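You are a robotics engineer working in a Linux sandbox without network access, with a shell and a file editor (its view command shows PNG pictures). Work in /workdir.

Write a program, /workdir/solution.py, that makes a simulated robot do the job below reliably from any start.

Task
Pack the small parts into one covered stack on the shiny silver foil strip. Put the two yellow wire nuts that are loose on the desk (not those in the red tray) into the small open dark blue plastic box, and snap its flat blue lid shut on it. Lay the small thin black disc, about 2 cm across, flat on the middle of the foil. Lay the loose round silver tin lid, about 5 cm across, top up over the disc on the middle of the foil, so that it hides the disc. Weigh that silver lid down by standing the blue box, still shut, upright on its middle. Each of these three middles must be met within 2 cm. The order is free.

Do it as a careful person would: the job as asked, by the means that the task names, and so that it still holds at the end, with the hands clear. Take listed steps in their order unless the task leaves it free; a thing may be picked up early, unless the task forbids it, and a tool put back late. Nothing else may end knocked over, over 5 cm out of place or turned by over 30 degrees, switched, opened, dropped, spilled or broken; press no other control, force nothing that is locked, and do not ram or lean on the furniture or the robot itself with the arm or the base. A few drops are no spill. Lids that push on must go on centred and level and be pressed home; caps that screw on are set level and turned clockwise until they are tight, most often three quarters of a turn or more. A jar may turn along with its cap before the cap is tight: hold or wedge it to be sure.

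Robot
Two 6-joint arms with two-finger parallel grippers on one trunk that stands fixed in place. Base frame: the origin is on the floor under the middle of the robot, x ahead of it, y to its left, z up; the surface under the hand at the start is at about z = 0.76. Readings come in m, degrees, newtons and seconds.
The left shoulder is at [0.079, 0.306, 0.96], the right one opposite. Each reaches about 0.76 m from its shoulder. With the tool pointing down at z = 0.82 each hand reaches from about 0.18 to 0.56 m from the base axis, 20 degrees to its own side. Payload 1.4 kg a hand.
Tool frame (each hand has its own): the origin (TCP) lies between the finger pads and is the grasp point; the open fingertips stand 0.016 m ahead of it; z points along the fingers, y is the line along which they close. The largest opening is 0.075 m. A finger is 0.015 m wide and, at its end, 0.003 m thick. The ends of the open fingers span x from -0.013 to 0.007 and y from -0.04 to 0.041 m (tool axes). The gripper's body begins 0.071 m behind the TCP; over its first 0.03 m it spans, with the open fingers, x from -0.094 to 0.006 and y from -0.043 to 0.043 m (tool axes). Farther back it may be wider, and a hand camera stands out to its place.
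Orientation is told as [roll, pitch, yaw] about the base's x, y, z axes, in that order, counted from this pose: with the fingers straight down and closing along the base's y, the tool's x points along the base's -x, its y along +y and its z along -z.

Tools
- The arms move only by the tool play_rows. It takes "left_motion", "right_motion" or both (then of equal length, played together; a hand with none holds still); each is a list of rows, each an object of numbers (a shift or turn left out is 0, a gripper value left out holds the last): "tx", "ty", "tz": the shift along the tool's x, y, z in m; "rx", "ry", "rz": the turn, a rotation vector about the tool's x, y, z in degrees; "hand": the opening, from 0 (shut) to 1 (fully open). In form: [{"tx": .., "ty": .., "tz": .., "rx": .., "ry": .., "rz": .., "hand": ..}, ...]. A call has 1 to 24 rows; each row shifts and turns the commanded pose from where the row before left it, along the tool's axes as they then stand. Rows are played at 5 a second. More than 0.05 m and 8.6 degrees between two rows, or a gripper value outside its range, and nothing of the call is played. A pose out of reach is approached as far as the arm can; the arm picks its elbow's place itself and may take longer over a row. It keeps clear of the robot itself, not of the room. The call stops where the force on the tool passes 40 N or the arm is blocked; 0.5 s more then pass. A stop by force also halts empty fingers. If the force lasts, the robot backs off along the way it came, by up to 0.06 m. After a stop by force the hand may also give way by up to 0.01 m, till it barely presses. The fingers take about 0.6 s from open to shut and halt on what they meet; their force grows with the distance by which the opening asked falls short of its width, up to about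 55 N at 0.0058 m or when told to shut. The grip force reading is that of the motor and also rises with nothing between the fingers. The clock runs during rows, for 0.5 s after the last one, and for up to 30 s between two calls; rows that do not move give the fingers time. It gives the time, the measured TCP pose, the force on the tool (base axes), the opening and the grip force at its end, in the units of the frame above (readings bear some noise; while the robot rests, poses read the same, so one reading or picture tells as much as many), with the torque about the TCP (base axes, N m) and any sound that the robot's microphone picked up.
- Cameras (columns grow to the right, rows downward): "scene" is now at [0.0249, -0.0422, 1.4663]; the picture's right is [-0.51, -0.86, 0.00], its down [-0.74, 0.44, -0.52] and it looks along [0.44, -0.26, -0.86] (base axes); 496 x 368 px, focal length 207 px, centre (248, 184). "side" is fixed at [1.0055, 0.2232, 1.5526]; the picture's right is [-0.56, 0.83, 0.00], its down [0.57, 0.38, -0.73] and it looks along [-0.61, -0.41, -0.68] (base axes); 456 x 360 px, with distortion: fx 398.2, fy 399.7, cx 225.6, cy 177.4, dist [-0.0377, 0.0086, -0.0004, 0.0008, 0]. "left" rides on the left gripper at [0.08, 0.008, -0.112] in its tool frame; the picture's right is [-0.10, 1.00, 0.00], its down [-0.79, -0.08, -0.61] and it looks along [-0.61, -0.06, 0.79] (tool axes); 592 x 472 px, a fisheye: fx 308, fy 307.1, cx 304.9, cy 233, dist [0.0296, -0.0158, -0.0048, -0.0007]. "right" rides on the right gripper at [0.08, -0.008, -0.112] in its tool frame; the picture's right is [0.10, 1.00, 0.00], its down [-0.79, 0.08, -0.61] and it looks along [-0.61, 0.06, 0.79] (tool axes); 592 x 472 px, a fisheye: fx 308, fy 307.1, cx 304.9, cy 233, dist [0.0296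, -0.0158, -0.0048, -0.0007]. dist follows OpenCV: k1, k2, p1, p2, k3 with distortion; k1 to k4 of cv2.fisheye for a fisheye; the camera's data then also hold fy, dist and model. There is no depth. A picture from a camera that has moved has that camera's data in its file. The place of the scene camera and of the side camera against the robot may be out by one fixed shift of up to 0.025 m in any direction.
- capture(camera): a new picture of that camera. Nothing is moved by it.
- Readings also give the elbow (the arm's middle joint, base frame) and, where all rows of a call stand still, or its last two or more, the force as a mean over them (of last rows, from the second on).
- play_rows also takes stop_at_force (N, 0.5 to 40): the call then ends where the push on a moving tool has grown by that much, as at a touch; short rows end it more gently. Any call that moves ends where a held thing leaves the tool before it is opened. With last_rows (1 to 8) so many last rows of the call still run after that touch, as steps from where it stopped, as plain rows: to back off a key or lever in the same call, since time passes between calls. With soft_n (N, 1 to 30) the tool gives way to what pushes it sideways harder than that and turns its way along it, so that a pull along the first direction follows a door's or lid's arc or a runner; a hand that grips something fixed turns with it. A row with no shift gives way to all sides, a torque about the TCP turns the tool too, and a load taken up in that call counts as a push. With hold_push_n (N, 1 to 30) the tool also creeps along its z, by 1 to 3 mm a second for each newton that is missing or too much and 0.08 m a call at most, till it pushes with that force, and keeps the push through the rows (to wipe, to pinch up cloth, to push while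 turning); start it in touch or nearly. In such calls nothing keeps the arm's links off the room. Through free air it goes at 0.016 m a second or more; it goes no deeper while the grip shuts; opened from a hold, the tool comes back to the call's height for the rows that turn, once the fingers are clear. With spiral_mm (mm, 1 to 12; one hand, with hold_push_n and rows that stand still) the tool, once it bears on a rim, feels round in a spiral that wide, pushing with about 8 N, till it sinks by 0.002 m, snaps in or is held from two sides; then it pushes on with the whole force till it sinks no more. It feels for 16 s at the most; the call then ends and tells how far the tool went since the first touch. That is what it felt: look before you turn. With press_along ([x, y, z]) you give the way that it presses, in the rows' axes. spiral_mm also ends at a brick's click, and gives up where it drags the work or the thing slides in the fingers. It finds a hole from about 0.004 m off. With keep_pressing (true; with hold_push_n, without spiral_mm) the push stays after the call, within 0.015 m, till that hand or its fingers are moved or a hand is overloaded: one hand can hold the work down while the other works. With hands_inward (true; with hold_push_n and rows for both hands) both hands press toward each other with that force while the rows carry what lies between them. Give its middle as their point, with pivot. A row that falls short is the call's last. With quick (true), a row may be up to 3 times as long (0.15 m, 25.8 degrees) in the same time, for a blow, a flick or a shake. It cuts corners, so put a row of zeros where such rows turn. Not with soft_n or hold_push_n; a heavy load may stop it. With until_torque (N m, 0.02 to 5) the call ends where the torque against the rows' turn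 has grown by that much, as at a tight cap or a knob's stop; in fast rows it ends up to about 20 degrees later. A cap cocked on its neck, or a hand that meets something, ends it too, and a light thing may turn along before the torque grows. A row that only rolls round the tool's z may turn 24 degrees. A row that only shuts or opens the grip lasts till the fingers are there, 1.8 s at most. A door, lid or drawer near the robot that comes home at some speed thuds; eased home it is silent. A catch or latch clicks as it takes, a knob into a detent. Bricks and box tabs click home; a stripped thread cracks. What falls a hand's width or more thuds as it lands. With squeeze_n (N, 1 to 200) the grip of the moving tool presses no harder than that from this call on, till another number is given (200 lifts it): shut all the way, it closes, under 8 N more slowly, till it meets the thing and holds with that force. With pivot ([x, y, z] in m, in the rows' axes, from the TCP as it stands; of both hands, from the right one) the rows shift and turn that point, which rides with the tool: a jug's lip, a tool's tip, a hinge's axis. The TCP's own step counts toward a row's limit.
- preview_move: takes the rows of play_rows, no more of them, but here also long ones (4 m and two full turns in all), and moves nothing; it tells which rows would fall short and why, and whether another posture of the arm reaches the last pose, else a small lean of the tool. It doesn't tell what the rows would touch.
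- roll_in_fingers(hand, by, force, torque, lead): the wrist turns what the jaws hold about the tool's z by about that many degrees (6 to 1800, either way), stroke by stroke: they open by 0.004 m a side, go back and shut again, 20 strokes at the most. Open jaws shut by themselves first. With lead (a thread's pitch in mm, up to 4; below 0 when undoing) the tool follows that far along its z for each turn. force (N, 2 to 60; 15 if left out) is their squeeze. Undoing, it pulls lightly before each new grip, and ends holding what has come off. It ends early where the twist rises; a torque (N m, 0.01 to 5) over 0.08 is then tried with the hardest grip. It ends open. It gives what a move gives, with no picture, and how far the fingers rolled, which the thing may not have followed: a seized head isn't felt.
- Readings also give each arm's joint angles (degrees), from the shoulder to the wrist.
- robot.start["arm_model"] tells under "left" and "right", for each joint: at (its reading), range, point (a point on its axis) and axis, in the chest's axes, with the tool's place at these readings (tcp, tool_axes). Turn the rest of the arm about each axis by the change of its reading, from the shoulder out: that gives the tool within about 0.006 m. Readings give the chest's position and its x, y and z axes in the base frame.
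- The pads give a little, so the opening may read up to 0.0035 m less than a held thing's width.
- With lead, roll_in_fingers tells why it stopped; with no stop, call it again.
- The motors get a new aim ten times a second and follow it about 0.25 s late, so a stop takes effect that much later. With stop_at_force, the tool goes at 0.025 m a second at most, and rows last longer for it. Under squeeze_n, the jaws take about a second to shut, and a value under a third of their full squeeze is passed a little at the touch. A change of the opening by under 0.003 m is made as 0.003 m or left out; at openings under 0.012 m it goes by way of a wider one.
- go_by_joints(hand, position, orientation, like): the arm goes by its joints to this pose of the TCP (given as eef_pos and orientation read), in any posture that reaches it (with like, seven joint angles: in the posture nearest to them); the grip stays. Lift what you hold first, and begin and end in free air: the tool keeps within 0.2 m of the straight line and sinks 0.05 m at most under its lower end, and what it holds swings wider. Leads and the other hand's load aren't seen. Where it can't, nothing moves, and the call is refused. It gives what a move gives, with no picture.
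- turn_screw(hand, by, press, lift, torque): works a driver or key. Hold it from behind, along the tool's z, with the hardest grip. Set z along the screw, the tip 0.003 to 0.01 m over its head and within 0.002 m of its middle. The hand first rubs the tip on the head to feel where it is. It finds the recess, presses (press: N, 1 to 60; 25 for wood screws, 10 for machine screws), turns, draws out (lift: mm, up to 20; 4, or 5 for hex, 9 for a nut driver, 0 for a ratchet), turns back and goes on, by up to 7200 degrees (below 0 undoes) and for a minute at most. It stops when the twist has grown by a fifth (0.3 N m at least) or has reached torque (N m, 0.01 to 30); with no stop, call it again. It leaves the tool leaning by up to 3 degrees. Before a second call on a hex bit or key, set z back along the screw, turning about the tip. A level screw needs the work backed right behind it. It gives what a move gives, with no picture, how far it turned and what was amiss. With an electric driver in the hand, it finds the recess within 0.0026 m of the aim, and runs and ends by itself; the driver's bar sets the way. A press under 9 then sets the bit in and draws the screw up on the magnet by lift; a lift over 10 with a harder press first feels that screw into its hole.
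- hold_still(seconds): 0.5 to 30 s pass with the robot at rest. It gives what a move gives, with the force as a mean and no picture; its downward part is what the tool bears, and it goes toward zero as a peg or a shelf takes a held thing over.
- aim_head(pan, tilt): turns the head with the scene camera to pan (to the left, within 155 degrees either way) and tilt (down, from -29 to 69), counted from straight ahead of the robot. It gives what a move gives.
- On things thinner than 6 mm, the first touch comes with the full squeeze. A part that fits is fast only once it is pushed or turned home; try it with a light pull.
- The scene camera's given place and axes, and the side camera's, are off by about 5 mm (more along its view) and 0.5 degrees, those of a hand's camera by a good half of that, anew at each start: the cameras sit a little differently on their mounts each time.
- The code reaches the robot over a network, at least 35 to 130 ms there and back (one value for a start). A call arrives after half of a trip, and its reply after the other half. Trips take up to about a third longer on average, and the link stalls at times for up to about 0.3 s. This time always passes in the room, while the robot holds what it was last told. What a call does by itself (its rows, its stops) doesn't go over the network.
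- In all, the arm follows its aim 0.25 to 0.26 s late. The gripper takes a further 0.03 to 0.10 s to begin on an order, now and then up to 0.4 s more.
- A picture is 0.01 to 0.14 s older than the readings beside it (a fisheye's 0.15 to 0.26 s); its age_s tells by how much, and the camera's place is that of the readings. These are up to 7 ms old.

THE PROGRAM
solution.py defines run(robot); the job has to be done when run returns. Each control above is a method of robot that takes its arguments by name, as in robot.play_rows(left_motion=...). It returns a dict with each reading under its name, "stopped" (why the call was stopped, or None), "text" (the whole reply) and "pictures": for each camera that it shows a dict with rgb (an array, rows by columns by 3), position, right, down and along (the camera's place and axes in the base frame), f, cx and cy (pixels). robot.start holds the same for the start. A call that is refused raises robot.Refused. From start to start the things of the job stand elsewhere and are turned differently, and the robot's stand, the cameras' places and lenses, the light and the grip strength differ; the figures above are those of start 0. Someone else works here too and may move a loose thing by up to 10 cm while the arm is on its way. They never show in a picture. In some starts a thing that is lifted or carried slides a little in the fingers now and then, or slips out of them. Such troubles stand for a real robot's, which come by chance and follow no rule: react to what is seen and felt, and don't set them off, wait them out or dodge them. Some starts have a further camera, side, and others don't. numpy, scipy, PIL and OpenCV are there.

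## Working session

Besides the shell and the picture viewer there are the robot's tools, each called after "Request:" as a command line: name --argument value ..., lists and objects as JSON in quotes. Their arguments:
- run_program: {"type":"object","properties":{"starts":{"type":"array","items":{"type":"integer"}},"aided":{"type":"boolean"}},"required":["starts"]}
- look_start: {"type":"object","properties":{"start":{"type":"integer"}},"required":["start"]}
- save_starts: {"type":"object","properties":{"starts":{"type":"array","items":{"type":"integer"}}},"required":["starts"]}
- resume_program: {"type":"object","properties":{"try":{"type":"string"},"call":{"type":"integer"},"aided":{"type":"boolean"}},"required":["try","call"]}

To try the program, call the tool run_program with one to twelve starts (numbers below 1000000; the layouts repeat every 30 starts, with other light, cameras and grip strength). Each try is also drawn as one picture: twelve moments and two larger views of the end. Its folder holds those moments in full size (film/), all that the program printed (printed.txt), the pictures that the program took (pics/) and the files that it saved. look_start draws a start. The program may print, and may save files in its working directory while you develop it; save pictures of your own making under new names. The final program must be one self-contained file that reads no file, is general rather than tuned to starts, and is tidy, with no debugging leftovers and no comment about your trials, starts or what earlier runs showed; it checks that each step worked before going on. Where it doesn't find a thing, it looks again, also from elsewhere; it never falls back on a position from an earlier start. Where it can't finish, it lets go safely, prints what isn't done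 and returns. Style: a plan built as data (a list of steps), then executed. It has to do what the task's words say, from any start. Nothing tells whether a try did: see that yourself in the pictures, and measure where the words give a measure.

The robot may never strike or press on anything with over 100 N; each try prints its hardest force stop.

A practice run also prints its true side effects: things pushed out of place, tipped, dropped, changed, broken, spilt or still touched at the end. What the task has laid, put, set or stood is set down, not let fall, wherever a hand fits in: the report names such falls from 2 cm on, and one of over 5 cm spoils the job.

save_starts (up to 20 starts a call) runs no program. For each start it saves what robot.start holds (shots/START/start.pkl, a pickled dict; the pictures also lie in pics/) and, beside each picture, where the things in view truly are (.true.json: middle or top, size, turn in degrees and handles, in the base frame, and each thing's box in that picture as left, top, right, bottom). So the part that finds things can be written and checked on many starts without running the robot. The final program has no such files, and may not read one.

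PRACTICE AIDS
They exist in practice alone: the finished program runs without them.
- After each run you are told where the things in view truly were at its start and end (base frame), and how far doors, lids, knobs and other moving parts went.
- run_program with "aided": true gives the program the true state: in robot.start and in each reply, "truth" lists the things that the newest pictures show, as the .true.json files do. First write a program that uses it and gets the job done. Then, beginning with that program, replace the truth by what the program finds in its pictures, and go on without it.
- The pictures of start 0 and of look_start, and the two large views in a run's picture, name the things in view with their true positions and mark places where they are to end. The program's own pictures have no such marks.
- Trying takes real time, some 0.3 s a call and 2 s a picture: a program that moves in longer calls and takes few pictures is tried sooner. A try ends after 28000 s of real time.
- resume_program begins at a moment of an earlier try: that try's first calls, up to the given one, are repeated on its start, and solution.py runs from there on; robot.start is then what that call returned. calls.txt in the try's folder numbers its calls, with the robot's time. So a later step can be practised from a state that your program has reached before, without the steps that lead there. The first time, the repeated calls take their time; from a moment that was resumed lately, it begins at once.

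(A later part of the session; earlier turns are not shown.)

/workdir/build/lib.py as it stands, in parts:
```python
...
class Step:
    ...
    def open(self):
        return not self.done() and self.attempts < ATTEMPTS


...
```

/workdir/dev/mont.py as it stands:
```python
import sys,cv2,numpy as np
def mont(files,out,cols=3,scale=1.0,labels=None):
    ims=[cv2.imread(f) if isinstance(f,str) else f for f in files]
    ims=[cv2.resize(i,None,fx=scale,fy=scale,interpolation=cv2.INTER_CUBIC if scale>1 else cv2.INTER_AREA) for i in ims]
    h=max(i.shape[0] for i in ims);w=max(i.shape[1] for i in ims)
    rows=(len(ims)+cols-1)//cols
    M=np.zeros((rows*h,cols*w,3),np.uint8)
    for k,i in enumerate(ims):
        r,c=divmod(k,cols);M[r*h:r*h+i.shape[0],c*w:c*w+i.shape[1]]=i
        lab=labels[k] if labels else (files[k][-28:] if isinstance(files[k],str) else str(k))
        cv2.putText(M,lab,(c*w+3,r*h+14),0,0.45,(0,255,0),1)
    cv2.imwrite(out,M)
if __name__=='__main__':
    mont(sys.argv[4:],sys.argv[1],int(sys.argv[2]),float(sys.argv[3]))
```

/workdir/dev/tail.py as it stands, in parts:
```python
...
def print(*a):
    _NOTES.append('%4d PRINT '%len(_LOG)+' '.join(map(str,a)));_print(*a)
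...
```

```bash
cd /workdir && cat src/30_view.py; cat dev/sum.sh dev/n.sh dev/ed.py mk.sh; ls runs | tail -30
```

```text
# ---------------------------------------------------------------- pictures

CELL = 0.001                                   # the desk is mapped in cells of this size
MAP_ORIGIN = np.array([0.12, -0.52])
MAP_SHAPE = (560, 1200)


def cell_places(step):
    """The middles of the map's blocks of step by step cells."""
    i, j = np.mgrid[:MAP_SHAPE[0] // step, :MAP_SHAPE[1] // step]
    return MAP_ORIGIN + CELL * (np.stack([i, j], -1) * step + (step - 1) / 2)


def at_height(places, z):
    places = np.asarray(places, float)
    return np.concatenate([places, np.full(places.shape[:-1] + (1,), z)], -1)


def blur(image, sigma):
    return cv2.GaussianBlur(image, (0, 0), sigma)


def sample(image, pixels, interpolation=cv2.INTER_LINEAR):
    """The image's values at a two-dimensional array of pixels; zero outside it."""
    return cv2.remap(image, np.ascontiguousarray(pixels, np.float32), None, interpolation)


def marked(mask, pixels):
    """Which of these pixels the mask marks; none outside the picture."""
    return sample(mask, pixels[None], cv2.INTER_NEAREST)[0] > 0


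def disk(radius):
    return cv2.getStructuringElement(cv2.MORPH_ELLIPSE, (2 * radius + 1, 2 * radius + 1))


class View:
    """A picture from a hand camera, with the pose that the calibration gives it."""

    def __init__(self, arm, picture):
        self.arm, self.rgb, self.opening = arm, picture["rgb"], arm.width
        self.focal = np.array([picture["f"], picture["fy"]])
        self.centre = np.array([picture["cx"], picture["cy"]])
        self.lens = np.r_[picture["dist"][::-1], 1]
        self.angles = arm.inverse(camera_pose(picture) @ np.linalg.inv(arm.mount), arm.angles)
        self.lag = arm.lag()
        self.slack = np.zeros(6)               # what the arm's calibration leaves unexplained
        self.update_pose()
        self.mask_robot()
        self.sort_colours()
        self.grain = self.bare = None

    def update_pose(self):
        arm = self.arm
        pose = arm.true_tool(self.angles, self.lag) @ arm.true_mount()
        self.pose = frame(turn(self.slack[3:]) @ pose[:3, :3], pose[:3, 3] + self.slack[:3])

    def tool(self):
        return self.pose @ np.linalg.inv(self.arm.true_mount())

    def sensitivity(self):
        """How the camera's pose changes with each of the arm's errors."""
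        tool, jacobian = self.arm.forward(self.angles + self.arm.errors[:6])
        jacobian[:3] += np.cross(jacobian[3:].T, tool[:3, :3] @ self.arm.mount[:3, 3]).T
        by_base = np.eye(6)
        by_base[:3, 3:] = np.cross(np.eye(3), self.pose[:3, 3] - self.arm.points[0]).T
        return np.c_[jacobian, by_base, np.kron(np.eye(2), self.pose[:3, :3])]

    def project(self, points):
        local = (points - self.pose[:3, 3]) @ self.pose[:3, :3]
        radius = np.hypot(local[..., 0], local[..., 1]) + 1e-12
        angle = np.minimum(np.arctan2(radius, local[..., 2]), 1.4)
        scale = angle * np.polyval(self.lens, angle ** 2) / radius
        return self.centre + self.focal * scale[..., None] * local[..., :2]

    def on_plane(self, pixels, z):
        """Where the rays through these pixels meet the level plane at height z."""
        flat = (pixels - self.centre) / self.focal
        radius = np.linalg.norm(flat, axis=-1, keepdims=True) + 1e-12
        angle = radius
        for _ in range(6):
            angle = radius / np.polyval(self.lens, angle ** 2)
        rays = np.concatenate([flat * np.sin(angle) / radius, np.cos(angle)], -1) @ self.pose[:3, :3].T
        return self.pose[:3, 3] + rays * (z - self.pose[2, 3]) / np.minimum(rays[..., 2:], -1e-3)

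    def slant(self, places):
        """The tangent of the angle from the vertical at which these places of the desk are seen."""
        return np.linalg.norm(places - self.pose[:2, 3], axis=-1) / (self.pose[2, 3] - DESK)

    def paint(self, mask, points):
        cv2.fillConvexPoly(mask, cv2.convexHull(self.project(points).round().astype(np.int32)), 1)

    def mask_hand(self):
        """The pixels that the hand covers or that lie outside the lens's circle."""
        pixels = np.mgrid[:self.rgb.shape[0], :self.rgb.shape[1]][::-1].transpose(1, 2, 0)
        mask = (np.linalg.norm((pixels - self.centre) / self.focal, axis=-1) > 0.98).astype(np.uint8)
        tool = self.tool()
        for side in (-1, 1):
            finger = finger_sections(side, self.opening)
            for pair in zip(finger, finger[1:]):
                self.paint(mask, apply(tool, np.concatenate(pair)))
        mask[int(self.project(apply(tool, np.array([0.007, 0, -0.058])))[1]):] = 1
        return cv2.dilate(mask, disk(2))

    def mask_robot(self):
        """Mark as hidden what the hand and the plate cover."""
        height, width = self.rgb.shape[:2]
        pixels = np.mgrid[2:height:4, 2:width:4][::-1].transpose(1, 2, 0)
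        plate = [self.on_plane(pixels, z)[..., 0] < PLATE_EDGE for z in (PLATE_TOP, PLATE_TOP - 0.04)]
        plate = (plate[0] & (self.pose[2, 3] > PLATE_TOP) | plate[1]).astype(np.uint8)
        self.hidden = self.mask_hand() | cv2.resize(plate, (width, height), interpolation=cv2.INTER_NEAREST)

    def foreseen(self, aim):
        """The view that this camera would have from another aim, without its picture."""
        view = copy.copy(self)
        view.pose, view.opening = tool_pose(aim) @ self.arm.true_mount(), self.arm.width
        view.mask_robot()
        return view

    def sort_colours(self):
        """Sort the pixels by colour, against the wood nearby. The hand serves as grey, taken from
        pictures in which little light off the desk tints it."""
        smooth = blur(self.rgb.astype(np.float32), 1.0)
        self.arm.greys.append(np.median(smooth[-90:-30, 200:400], axis=(0, 1)) + 2)
        grey = sorted(self.arm.greys, key=lambda grey: grey[0] / grey[2])[min(len(self.arm.greys) // 4, 3)]
        self.colour = smooth * (grey[1] / grey)
        red, green, blue = np.log((smooth + 2) * (grey[1] / grey)).transpose(2, 0, 1)
        warm, yellow = 1.5 * red - green - 0.5 * blue, green - blue
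        brown = (self.hidden == 0) & (warm > 0.25) & (red - green > 0.12) & (red - green < 0.7)

        def nearby(values):
            small = [cv2.resize(np.float32(image), None, fx=0.125, fy=0.125, interpolation=cv2.INTER_AREA)
                     for image in (values * brown, brown)]
            total, share = (blur(image, 3) + 0.05 * blur(image, 12) + 1e-4 * image.mean() for image in small)
            return cv2.resize(total / (share + 1e-9), values.shape[::-1])

        lightness = green - nearby(green)
        plain = warm / np.maximum(nearby(warm), 0.3) < 0.55
        yellow = (yellow - nearby(yellow) > 0.4) & (lightness > -0.2) & (red - green > -0.1)
        masks = {
            "yellow": yellow,
            "blue": (warm < -0.15) & (red - green < -0.08) & (green < np.log(235)),
            "dark": plain & ((lightness < 0.3) | (green < blur(green, 20) - 0.15)),
            "light": plain & (lightness > 0.55) & (red - green > -0.22),
            "plain": plain,
            "warm": (red - blue > 0.4) & (lightness > -1),
            "wood": ~plain & ~yellow & (red - green > 0.1) & (red - green < 0.9) & (lightness < 0.8),
            "ground": ~plain | (red - blue > 0.3),
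        }
        self.masks = {name: mask.astype(np.uint8) for name, mask in masks.items()}

    def showing(self, colour):
        return self.masks[colour] & (1 - self.hidden)

    def plate_edge(self):
        """Where the ground begins to show past the plate, in a picture taken from over its edge."""
        places = np.mgrid[0.11:0.21:0.001, -0.08:0.08:0.004].transpose(1, 2, 0) + [0, self.pose[1, 3]]
        ground = sample(self.masks["ground"], self.project(at_height(places, PLATE_TOP)), cv2.INTER_NEAREST)
        return places[np.cumsum(ground.mean(1) - 0.35).argmin(), 0, 0]

    def lay_flat(self):
        """Spread the grain of the desk, as this picture shows it, over the map."""
        places = cell_places(4)
        pixels = cv2.resize(self.project(at_height(places, DESK)).astype(np.float32), MAP_SHAPE[::-1])
        steep = self.slant(places) < 1.3
        bare = sample(cv2.erode(self.showing("wood"), disk(3), borderValue=0), pixels, cv2.INTER_NEAREST)
        bare = (bare * np.kron(steep, np.ones((4, 4), np.uint8))).astype(np.float32)
        shade = sample(np.log(self.rgb.sum(2, dtype=np.float32) + 20), pixels, cv2.INTER_CUBIC) * bare
        fine, coarse = (blur(shade, s) / (blur(bare, s) + 1e-4) for s in (1.0, 4.0))
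        self.grain, self.bare = (fine - coarse) * bare, bare.astype(np.uint8)

#!/bin/bash
# sum.sh NNN : one line of key figures a start
for d in /workdir/runs/$1_*; do f=$d/notes.txt
echo "== $(basename $d) $(tail -1 $f) | seats $(grep -c seated $f) $(grep 'push [1-9][0-9]* .*snap' $f | awk '{print "snap@"$3}') | blobs $(grep blobs $f | cut -d'[' -f2 | tr -d '\n') | plans $(grep PLAN $f | sed "s/.*PLAN //; s/first wire nut/n/; s/second wire nut/n/; s/blue lid/lid/; s/black disc/disc/; s/tin lid/tin/; s/blue box/box/; s/ Inside\| SnapOn\| OnTop\| Over//; s/ ('\(.\)[a-z]*'.*\]\[\([-0-9]*\) \([-0-9]*\)\]', [0-9.]*, \([0-9.]*\))/:\1\3(\4)/" | tr '\n' ' ')"
grep "PRINT\|REFUSED\|Traceback\|!! play_rows [^N]" $f | cut -c1-150
done
#!/bin/bash
# n.sh RUN lo hi [all]: notes between two calls
f=$(ls -d /workdir/runs/$1*|head -1)/notes.txt
awk -v a=$2 -v b=$3 '$1+0>=a && $1+0<=b' $f | sed 's/ slack \[[^]]*\] \[[^]]*\]//; s/yNonetNone//; s/\.0t/t/g; s/wire //g; s/pill //; s/atic //; s/lens //' | if [ -n "$4" ]; then cat; else grep -v "truth\|mine"; fi | cut -c1-250
def sub(f,a,b):
    f='/workdir/src/'+f if '/' not in f else f
    s=open(f).read(); assert s.count(a)==1,(f,a,s.count(a)); open(f,'w').write(s.replace(a,b))
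#!/bin/bash
# usage: mk.sh [tail files]
cd /workdir; cat src/*.py > build/lib.py; cat build/lib.py "$@" > solution.py; python3 -m py_compile solution.py && wc -l solution.py
010_start38
010_start7
011_start27
012_start2
013_start2
014_start0
014_start2
015_start0
016_start0
017_start0
017_start2
017_start3
018_start0
018_start3
018_start4
018_start5
019_start0
019_start1
019_start3
019_start5
020_start10
020_start11
020_start12
020_start13
020_start2
020_start4
020_start6
020_start7
020_start8
020_start9
```

```bash
cd /workdir && dev/n.sh 020_start13 60 140 | head -50; echo; dev/n.sh 020_start12 60 130 | head -40; grep -h "preview:" runs/020_*/notes.txt | head -8
```

```text
  70 plate edge 0.169
  70 search blue box 22 True ('[320 -62 760]', False)
  70 search blue lid 22 True ('[247 -205 760]', False)
  70 search tin lid 22 True ('[292 -13 760]', False)
  70 search black disc 22 True ('[433 10 760]', False)
  70 search first nut 22 True ('[419 122 760]', False)
  70 search second nut 22 True ('[335 13 760]', False)
  70 search foil 22 True ('[213 -119 760]', False)
  70 stock [('blue box', '[320 -62]'), ('blue lid', '[247 -205]'), ('tin lid', '[292 -13]'), ('black disc', '[433 10]'), ('first nut', '[419 122]'), ('second nut', '[335 13]'), ('foil', '[213 -119]')] ['[-8.6 1.1 1.4]', '[-1.4 -1.1 -1.5]']
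  71 grip 0.031 -> 0.0314
  73 PLAN first nut Inside ('left', '[419 122 770][-30 0]', 0.011, 0.0)
  76 look left [419 122 820][-30 0] box:0.95 lid:0.99 disc:0.93 first:0.99 second:0.97
  79 lowered err [-0.9 0.6 -0.4] [-0.07 -0.21] F [-5.9, 3.1, 0.9]
  80 grip 0 -> 0.0076
  81 release [307 -72 791][-43 0] 1.2
  85 look left [373 -74 781][-13 0] box:0.77 lid:0.96 disc:0.92 second:0.98
  86 release [307 -71 791][-43 0] 1.2
  86 PRINT Setback: the left arm has no way there
  87 release [307 -71 791][-43 0] 1.2
  90 look left [373 -74 781][-13 0] box:0.8 lid:0.94 disc:0.91 second:0.97
  91 release [307 -71 791][-43 0] 1.2
  91 PRINT Setback: the left arm has no way there
  92 release [307 -71 791][-43 0] 1.2
  95 look left [373 -74 781][-13 0] box:0.8 lid:0.95 disc:0.87 second:0.97
  96 release [307 -72 791][-43 0] 1.2
  96 PRINT Setback: the left arm has no way there
  97 preview: left hand would fall short: row 1 (row 1: the arm can't take that pose from this posture; short by 0.041 m and 120.0 degrees; another posture of the arm reaches the last pose)
  97 release [380 -100 769][-150 -0] 1.1
  97 PRINT Setback: the left arm has no way there
  98 preview: left hand would fall short: row 1 (row 1: the arm can't take that pose from this posture; short by 0.041 m and 120.0 degrees; another posture of the arm reaches the last pose)
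  98 release [380 -100 769][-150 -0] 1.1
  98 PRINT Setback: the left arm has no way there
  99 preview: left hand would fall short: row 1 (row 1: the arm can't take that pose from this posture; short by 0.041 m and 120.0 degrees; another posture of the arm reaches the last pose)
  99 release [380 -100 769][-150 -0] 1.1
  99 PRINT Setback: the left arm has no way there
 100 preview: left hand would fall short: row 1 (row 1: the arm can't take that pose from this posture; short by 0.041 m and 120.0 degrees; another posture of the arm reaches the last pose)
 100 release [380 -100 769][-150 -0] 1.1
 100 PRINT Setback: the left arm has no way there
 101 preview: left hand would fall short: row 1 (row 1: the arm can't take that pose from this posture; short by 0.041 m and 120.0 degrees; another posture of the arm reaches the last pose)
 101 release [380 -100 769][-150 -0] 1.1
 101 PRINT Setback: the left arm has no way there
 102 preview: left hand would fall short: row 1 (row 1: the arm can't take that pose from this posture; short by 0.041 m and 120.0 degrees; another posture of the arm reaches the last pose)
 102 release [380 -100 769][-150 -0] 1.1
 102 PRINT Setback: the left arm has no way there
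 103 preview: left hand would fall short: row 1 (row 1: the arm can't take that pose from this posture; short by 0.041 m and 120.0 degrees; another posture of the arm reaches the last pose)
 103 release [380 -100 769][-150 -0] 1.1
 103 PRINT Setback: the left arm has no way there
 104 preview: left hand would fall short: row 1 (row 1: the arm can't take that pose from this posture; short by 0.041 m and 120.0 degrees; another posture of the arm reaches the last pose)
 104 release [380 -100 769][-150 -0] 1.1
 104 PRINT Setback: the left arm has no way there

  70 plate edge 0.172
  70 search blue box 22 True ('[380 -83 760]', False)
  70 search blue lid 22 True ('[321 -182 760]', False)
  70 search tin lid 22 True ('[221 -12 760]', False)
  70 search black disc 22 True ('[214 141 760]', False)
  70 search first nut 22 True ('[328 125 760]', False)
  70 search second nut 22 True ('[263 212 760]', False)
  70 search foil 22 True ('[235 -142 760]', False)
  70 stock [('blue box', '[380 -83]'), ('blue lid', '[321 -182]'), ('tin lid', '[221 -12]'), ('black disc', '[214 141]'), ('first nut', '[328 125]'), ('second nut', '[263 212]'), ('foil', '[235 -142]')] ['[-11.5 -2.0 -1.1]', '[-4.5 2.0 -0.8]']
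  71 grip 0.031 -> 0.0309
  73 PLAN first nut Inside ('right', '[328 125 771][60 12]', 0.011, 0.8)
  77 look right [328 125 822][60 12] disc:0.97 first:0.99 second:0.98
  80 lowered err [-1.1 -0.4 0.4] [-0.06 -0.02] F [-3.5, -4.3, 1.4]
  81 grip 0 -> 0.0068
  82 release [380 -99 793][90 0] 0.3
  86 look right [379 -28 825][90 0] box:0.97 lid:0.93
  87 release [380 -99 793][90 0] 0.3
  92 lowered err [-0.5 -0.0 -0.3] [0.08 -0.08] F [-3.8, -3.4, 0.6]
  94 lowered err [0.4 1.8 -0.1] [0.20 -0.04] F [2.7, 1.6, -0.9]
  95 grip 0.0122 -> 0.0119
  96 grip 0 -> 0.0
 100 look right [380 -28 820][90 0] box:0.84 lid:0.9
 100 blobs [  1 172]
 102 grip 0.031 -> 0.0309
 104 PLAN second nut Inside ('left', '[263 212 770][-30 0]', 0.011, 0.0)
 107 look left [263 212 820][-30 0] lid:0.98 disc:0.97 second:0.98
 109 lowered err [-0.0 -0.0 -1.3] [-0.12 -0.05] F [-1.2, 0.8, 2.8]
 110 grip 0 -> 0.0082
 111 release [380 -68 789][0 12] 1.6
 115 look left [410 -82 818][0 24] box:0.87
 116 release [379 -68 789][0 12] 1.6
 119 lowered err [0.5 -0.2 1.2] [-0.04 -0.11] F [-0.3, 0.8, 1.5]
 121 lowered err [-0.4 1.0 -0.3] [-0.12 -0.25] F [-3.5, 4.3, 0.2]
 122 grip 0.0122 -> 0.0122
 123 grip 0 -> 0.0003
 127 look left [406 -35 825][60 0] box:0.0?
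 127 PRINT Setback: the blue box is not where it was
 128 grip 0.075 -> 0.0748
  97 preview: left hand would fall short: row 1 (row 1: the arm can't take that pose from this posture; short by 0.041 m and 120.0 degrees; another posture of the arm reaches the last pose)
  98 preview: left hand would fall short: row 1 (row 1: the arm can't take that pose from this posture; short by 0.041 m and 120.0 degrees; another posture of the arm reaches the last pose)
  99 preview: left hand would fall short: row 1 (row 1: the arm can't take that pose from this posture; short by 0.041 m and 120.0 degrees; another posture of the arm reaches the last pose)
 100 preview: left hand would fall short: row 1 (row 1: the arm can't take that pose from this posture; short by 0.041 m and 120.0 degrees; another posture of the arm reaches the last pose)
 101 preview: left hand would fall short: row 1 (row 1: the arm can't take that pose from this posture; short by 0.041 m and 120.0 degrees; another posture of the arm reaches the last pose)
 102 preview: left hand would fall short: row 1 (row 1: the arm can't take that pose from this posture; short by 0.041 m and 120.0 degrees; another posture of the arm reaches the last pose)
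 103 preview: left hand would fall short: row 1 (row 1: the arm can't take that pose from this posture; short by 0.041 m and 120.0 degrees; another posture of the arm reaches the last pose)
 104 preview: left hand would fall short: row 1 (row 1: the arm can't take that pose from this posture; short by 0.041 m and 120.0 degrees; another posture of the arm reaches the last pose)
```

```bash
cd /workdir && cat dev/replay.py dev/cachev.py dev/calls.py; dev/n.sh 020_start6 140 330 | cut -c1-170 | head -120
```

```text
"""Replay a recorded try offline with the present solution.py"""
import sys,pickle,zlib,numpy as np
sys.path.insert(0,'/workdir');sys.path.insert(0,'/workdir/dev')
import solution as S
from mont import mont
np.set_printoptions(precision=4,suppress=True,linewidth=200)
class Refused(Exception): pass
class End(BaseException): pass
class Fake:
    Refused=Refused
    def __init__(s,run,stop=None,echo=True):
        s.start,s.log=pickle.loads(zlib.decompress(open(run+'/log.z','rb').read()));s.i=0;s.echo=echo;s.stop=stop or len(s.log)
    def __getattr__(s,n):
        def g(**k):
            if s.i>=s.stop: raise End('end of log')
            m,kk,out=s.log[s.i]
            if m!=n: raise End(f'diverged at {s.i}: {n} for {m}')
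            s.i+=1
            if isinstance(out,tuple): raise Refused(out[1])
            return out
        return g
W=[];VIEWS=[];S._CAP=1e9
_i=S.Worker.__init__
def init(s,*a): _i(s,*a);W.append(s)
S.Worker.__init__=init
def replay(run,stop=None,echo=False):
    import io,contextlib
    f=Fake(run,stop)
    with contextlib.redirect_stdout(sys.stdout if echo else io.StringIO()):
        try: S.run(f)
        except End as e: print(e,file=sys.stderr)
    return W[-1]
def gam(rgb,g=0.7): return (255*(rgb[...,::-1]/255.)**g).astype('uint8')
if __name__=='__main__': replay(sys.argv[1],int(sys.argv[2]) if len(sys.argv)>2 else None,True)
"""cachev.py RUN stop: replay and keep all later views, with the scene's state at each, in /tmp/views_RUN.pkl"""
import sys,pickle,copy,os
sys.path.insert(0,'/workdir/dev')
import replay as R, solution as S
out=[]
f=S.Scene.update
def upd(s,view):
    v=copy.copy(view);v.arm=None;v.grain=v.bare=None
    out.append(dict(call=len(S._LOG),view=v,tool=view.tool(),things=[(t.name,t.known,t.pose,bool(t.cover)) for t in s.things],hold=s.hold and (s.hold.thing.name,s.hold.pose),truth=S._ROB[0].truth))
    f(s,view)
S.Scene.update=upd
R.replay('runs/'+sys.argv[1],int(sys.argv[2]))
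lo=int(sys.argv[3])
pickle.dump([o for o in out if o['call']>=lo],open(f'/tmp/views_{sys.argv[1]}.pkl','wb'))
print([o['call'] for o in out if o['call']>=lo])
"""calls.py RUN side lo hi"""
import pickle,zlib,sys
start,log=pickle.loads(zlib.decompress(open('/workdir/runs/'+sys.argv[1]+'/log.z','rb').read()));s=sys.argv[2]
for lo,hi in zip(sys.argv[3::2],sys.argv[4::2]):
  for i in range(int(lo)-1,int(hi)):
    n,k,r=log[i]
    if isinstance(r,dict) and n!='capture' and s+'_eef_pos' in r:
        t=r['text'];j=t.find('out of reach')
        print(i+1,r['time_s'],n[:4],[len(v) if isinstance(v,list) else v for v in k.values()],r[s+'_eef_pos'],r[s+'_orientation'],r[s+'_force'],r[s+'_gripper_width'],r[s+'_gripper_force'],t[j:j+150] if j>0 else '',(r['stopped'] or '')[:20],r.get('heard') or '')
 140 release [334 14 802][89 -0] 0.2
 141 !! play_rows stopped in row 13 (right hand): the held thing left the tool; the commanded pose is now the measured one None
 141 PRINT Setback: the right arm was stopped: stopped in row 13 (right hand): the held thing left the tool; the commanded pose is now the measured one
 144 grip 0.075 -> 0.0748
 147 look right [362 24 870][24 0] box:0.63 disc:0.87
 150 look right [338 31 870][79 0] box:0.55? lid:0.98 disc:0.75
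 153 look right [352 2 870][-31 0] box:0.64 foil:0.84
 153 search blue lid 3 True ('[327 17 802]', False)
 154 grip 0.052 -> 0.0516
 156 PLAN blue lid SnapOn ('right', '[327 17 802][98 0]', 0.032, 0.3)
 160 look right [327 17 820][98 0] lid:0.89 lid:0.93 foil:0.81
 163 lowered err [-0.2 -0.3 -0.7] [0.16 0.06] F [-0.1, 0.7, 1.8]
 164 grip 0 -> 0.0313
 165 release [334 11 800][88 -0] 0.2
 169 look right [288 40 812][148 -0] box:0.16? disc:0.86 foil:0.83
 169 PRINT Setback: the blue box is not where it was
 174 look right [362 24 870][24 0] disc:0.86
 177 look right [338 31 870][79 0] lid:0.97
 180 look right [352 1 870][-31 0] foil:0.85
 180 search blue box 3 True ('[326 11 760]', False)
 181 release [326 11 800][94 -0] 0.3
 185 look right [276 35 812][154 -0] box:0.79 disc:0.87 foil:0.82
 186 release [326 10 800][94 -0] 0.2
 191 seated [0.1 0.8 1.2] [-0.01 0.18]
 192 push 8 [-0.66 1.01 0.01] [-0.2, -2.1, 6.4] None
 193 !! play_rows None snap
 193 push 16 [-1.22 0.78 -2.37] [-1.5, -2.1, 14.4] snap
 194 push 1 [0.34 0.13 0.02] [0.4, -0.3, 2.1] None
 195 grip 0.04 -> 0.0405
 199 look right [326 11 820][94 -0] box:0.91 lid:0.92 foil:0.8
 202 grip 0.042 -> 0.0421
 204 PLAN black disc OnTop ('left', '[313 204 761][-15 0]', 0.022, 0.0)
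 207 look left [313 204 820][-15 0] box:0.88 lid:0.96 disc:0.96
 210 lowered err [-0.7 -0.5 -0.4] [-0.31 -0.11] F [3.1, -1.5, -0.5]
 211 grip 0 -> 0.0211
 212 release [238 -90 762][-60 -0] 0.0
 216 look left [264 -105 798][-30 -0] box:0.92 foil:0.95
 217 release [235 -88 762][-60 -0] 0.0
 222 lowered err [-0.1 -0.1 1.9] [-0.19 0.07] F [-2.9, 5.9, 0.7]
 223 grip 0.03 -> 0.03
 227 look left [235 -89 820][-60 -0] box:0.94 disc:0.92 foil:0.97
 228 grip 0.071 -> 0.0713
 230 PLAN tin lid Over ('left', '[221 41 762][-15 0]', 0.051, 1.2)
 233 look left [221 41 820][-15 0] box:0.79 lid:0.94 disc:0.95 foil:0.94
 236 lowered err [-0.2 0.9 -1.1] [-0.06 -0.11] F [0.1, -0.9, 1.1]
 237 grip 0 -> 0.0491
 238 release [234 -91 762][-60 -0] 0.0
 240 !! play_rows stopped in row 8 (left hand): the held thing left the tool; the commanded pose is now the measured one None
 240 PRINT Setback: the left arm was stopped: stopped in row 8 (left hand): the held thing left the tool; the commanded pose is now the measured one
 243 grip 0.075 -> 0.0751
 248 look right [271 -72 870][25 0] box:0.96 disc:0.89 foil:0.85
 251 look right [247 -65 870][80 0] disc:0.82 foil:0.85
 254 look right [261 -95 870][-30 0] box:0.96 disc:0.89 foil:0.86
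 254 search tin lid 3 True ('[240 -51 761]', False)
 255 grip 0.071 -> 0.071
 257 PLAN tin lid Over ('right', '[240 -51 763][45 0]', 0.051, 0.1)
 260 look right [240 -51 820][45 0] box:0.87 lid:0.67 disc:0.91 foil:0.92
 262 lowered err [1.0 1.6 -0.1] [0.14 0.21] F [0.1, -0.9, 1.8]
 263 grip 0 -> 0.05
 264 release [232 -86 762][45 -0] 0.0
 265 !! play_rows stopped in row 4 (right hand): the held thing left the tool; the commanded pose is now the measured one None
 265 PRINT Setback: the right arm was stopped: stopped in row 4 (right hand): the held thing left the tool; the commanded pose is now the measured one
 268 grip 0.075 -> 0.0748
 271 look right [267 -34 870][27 0] box:0.95 disc:0.95 foil:0.85
 274 look right [244 -28 870][82 0] box:0.94 disc:0.89 foil:0.83
 277 look right [258 -57 870][-28 0] box:0.97 disc:0.94 foil:0.86
 277 search tin lid 3 True ('[243 -48 761]', False)
 278 grip 0.071 -> 0.0718
 280 PLAN tin lid Over ('right', '[243 -48 763][45 0]', 0.051, 0.0)
 283 look right [243 -48 820][45 0] lid:0.7 disc:0.9 foil:0.94
 285 lowered err [-0.3 0.8 0.5] [0.09 0.19] F [0.2, 0.2, 2.7]
 286 grip 0 -> 0.0502
 287 release [232 -87 763][45 0] 0.0
 288 !! play_rows stopped in row 4 (right hand): the held thing left the tool; the commanded pose is now the measured one None
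 288 PRINT Setback: the right arm was stopped: stopped in row 4 (right hand): the held thing left the tool; the commanded pose is now the measured one
 291 grip 0.075 -> 0.0751
 294 look right [267 -35 870][27 0] box:0.94 disc:0.95 foil:0.84
 297 look right [243 -29 870][82 0] box:0.94 disc:0.92 foil:0.85
 300 look right [258 -58 870][-28 0] box:0.97 disc:0.94 foil:0.86
 300 search tin lid 3 True ('[245 -44 761]', False)
 302 grip 0.071 -> 0.0713
 304 PLAN tin lid Over ('left', '[245 -44 763][-60 0]', 0.051, 0.0)
 308 look left [245 -44 820][-60 0] box:0.89 lid:0.67 disc:0.91 foil:0.99
 312 lowered err [0.0 0.9 -1.2] [-0.00 -0.26] F [-1.2, 1.5, 1.1]
 313 grip 0 -> 0.05
 314 release [235 -84 762][-60 -0] 0.0
 318 look left [250 -111 798][-60 -0] disc:0.94 foil:0.98
 319 release [233 -84 762][-60 -0] 0.0
 324 lowered err [0.7 -0.6 1.5] [-0.21 0.19] F [0.5, -0.5, 1.7]
 325 grip 0.059 -> 0.0589
 329 look left [234 -85 820][-60 -0] box:0.95 lid:0.79 foil:0.94
 330 grip 0.052 -> 0.0529
```

```bash
cd /workdir && grep -n "PRINT\|preview:" runs/020_start2/notes.txt | cut -c1-260; n=$(grep PRINT runs/020_start2/notes.txt | head -1 | awk '{print $1}'); dev/n.sh 020_start2 $((n-12)) $((n+25)) | cut -c1-200; python3 - <<'E'
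import pickle,zlib
start,log=pickle.loads(zlib.decompress(open('/workdir/runs/020_start2/log.z','rb').read()))
for i,(n,k,r) in enumerate(log):
    if isinstance(r,dict) and 'out of reach' in r.get('text',''): 
        t=r['text'];j=t.find('out of reach');print(i+1,n,t[max(0,j-200):j+300])
for i,(n,k,r) in enumerate(log):
    if n=='preview_move': print(i+1,r['text'][:300]); break
E
grep -h "preview:" runs/0*/notes.txt | cut -c6- | sed 's/[0-9]\.[0-9]*/#/g' | sort | uniq -c | sort -rn | head
```

```text
88: 175 preview: right hand would fall short: row 2 (row 2: the arm would meet the robot's body; short by 0.038 m and 0.0 degrees; no clear posture reaches the last pose from here; it does with the tool turned by [-12
93: 182 PRINT Setback: the right arm was stopped: out of reach
 173 look right [234 -136 820][45 -0] lid:0.83 disc:0.93 foil:0.96
 174 grip 0.071 -> 0.0708
 175 preview: right hand would fall short: row 2 (row 2: the arm would meet the robot's body; short by 0.038 m and 0.0 degrees; no clear posture reaches the last pose from here; it does with the tool 
 177 PLAN tin lid Over ('right', '[219 -10 764][60 -24]', 0.051, 3.3)
 180 look right [219 -10 822][60 -24] box:0.88 lid:0.98 disc:0.96 foil:0.98
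 182 PRINT Setback: the right arm was stopped: out of reach
 187 PLAN tin lid Over ('right', '[220 -9 762][30 0]', 0.051, 1.2)
 190 look right [220 -9 820][30 0] lid:0.97 disc:0.93 foil:0.92
 192 lowered err [-0.4 0.6 1.3] [0.11 0.02] F [0.0, 1.0, 1.7]
 193 grip 0 -> 0.0499
 194 release [233 -136 763][45 0] 0.0
 198 look right [255 -114 799][45 0] disc:0.93 foil:0.95
 199 release [233 -136 763][45 0] 0.0
 202 lowered err [-1.0 0.1 0.2] [0.06 -0.13] F [-1.5, -1.0, 2.8]
 203 grip 0.059 -> 0.059
 207 look right [233 -136 820][45 0] lid:0.67 foil:0.97
182 play_rows  1.9]
right_moment: [0.0, 0.09, 0.0]
right_gripper_width: 0.0708
right_gripper_force: 0.0
right_joint angles: [63.5, 55.0, 0.0, 70.5, 75.7, 89.5, -3.2]
right_elbow: [0.1651, -0.088, 1.111]
right hand out of reach, approached as far as the arm can: row 3 (row 3: the arm would meet the robot's body; short by 0.004 m and 0.0 degrees)
right joints allow a turn about the tool's z of: [120.0, 0.0]
chest position: [-0.0001, -0.0002, 0.9601]
chest axes: [[1.0, 0.0, 0.0], [0.0, 1.0, 0.0], [0.0, 0.0, 1.0]
72 every row is in reach
     60 preview: left hand would fall short: row 1 (row 1: the arm can't take that pose from this posture; short by # m and 12# degrees; another posture of the arm reaches the last pose)
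     17 preview: left hand would fall short: row 1 (row 1: joint 4 at its end (1 is at the shoulder); short by # m and # degrees; another posture of the arm reaches the last pose)
      2 preview: right hand would fall short: row 1, 2 (row 1: the arm would meet the robot's body; short by # m and # degrees; no clear posture reaches the last pose from here; it does with the tool turned by [
      2 preview: right hand would fall short: row 1, 2 (row 1: the arm would meet the robot's body; short by # m and # degrees; another posture of the arm reaches the last pose)
      1 preview: right hand would fall short: row 3 (row 3: the arm would meet the robot's body; short by # m and # degrees; no clear posture reaches the last pose from here; it does with the tool turned by [-#
      1 preview: right hand would fall short: row 2 (row 2: the arm would meet the robot's body; short by # m and # degrees; no clear posture reaches the last pose from here; it does with the tool turned by [-12
      1 preview: right hand would fall short: row 1 (row 1: joint 4 at its end (1 is at the shoulder); short by # m and # degrees; another posture of the arm reaches the last pose)
      1 preview: left hand would fall short: row 2 (row 2: the arm would meet the robot's body; short by # m and # degrees; no clear posture reaches the last pose from here; it does with the tool turned by [-1#
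      1 preview: left hand would fall short: row 2 (row 2: the arm would meet the robot's body; short by # m and # degrees; no clear posture reaches the last pose from here; it does with the tool turned by [-#
      1 preview: left hand would fall short: row 1, 2 (row 1: the arm would meet the robot's body; short by # m and # degrees; another posture of the arm reaches the last pose)
```

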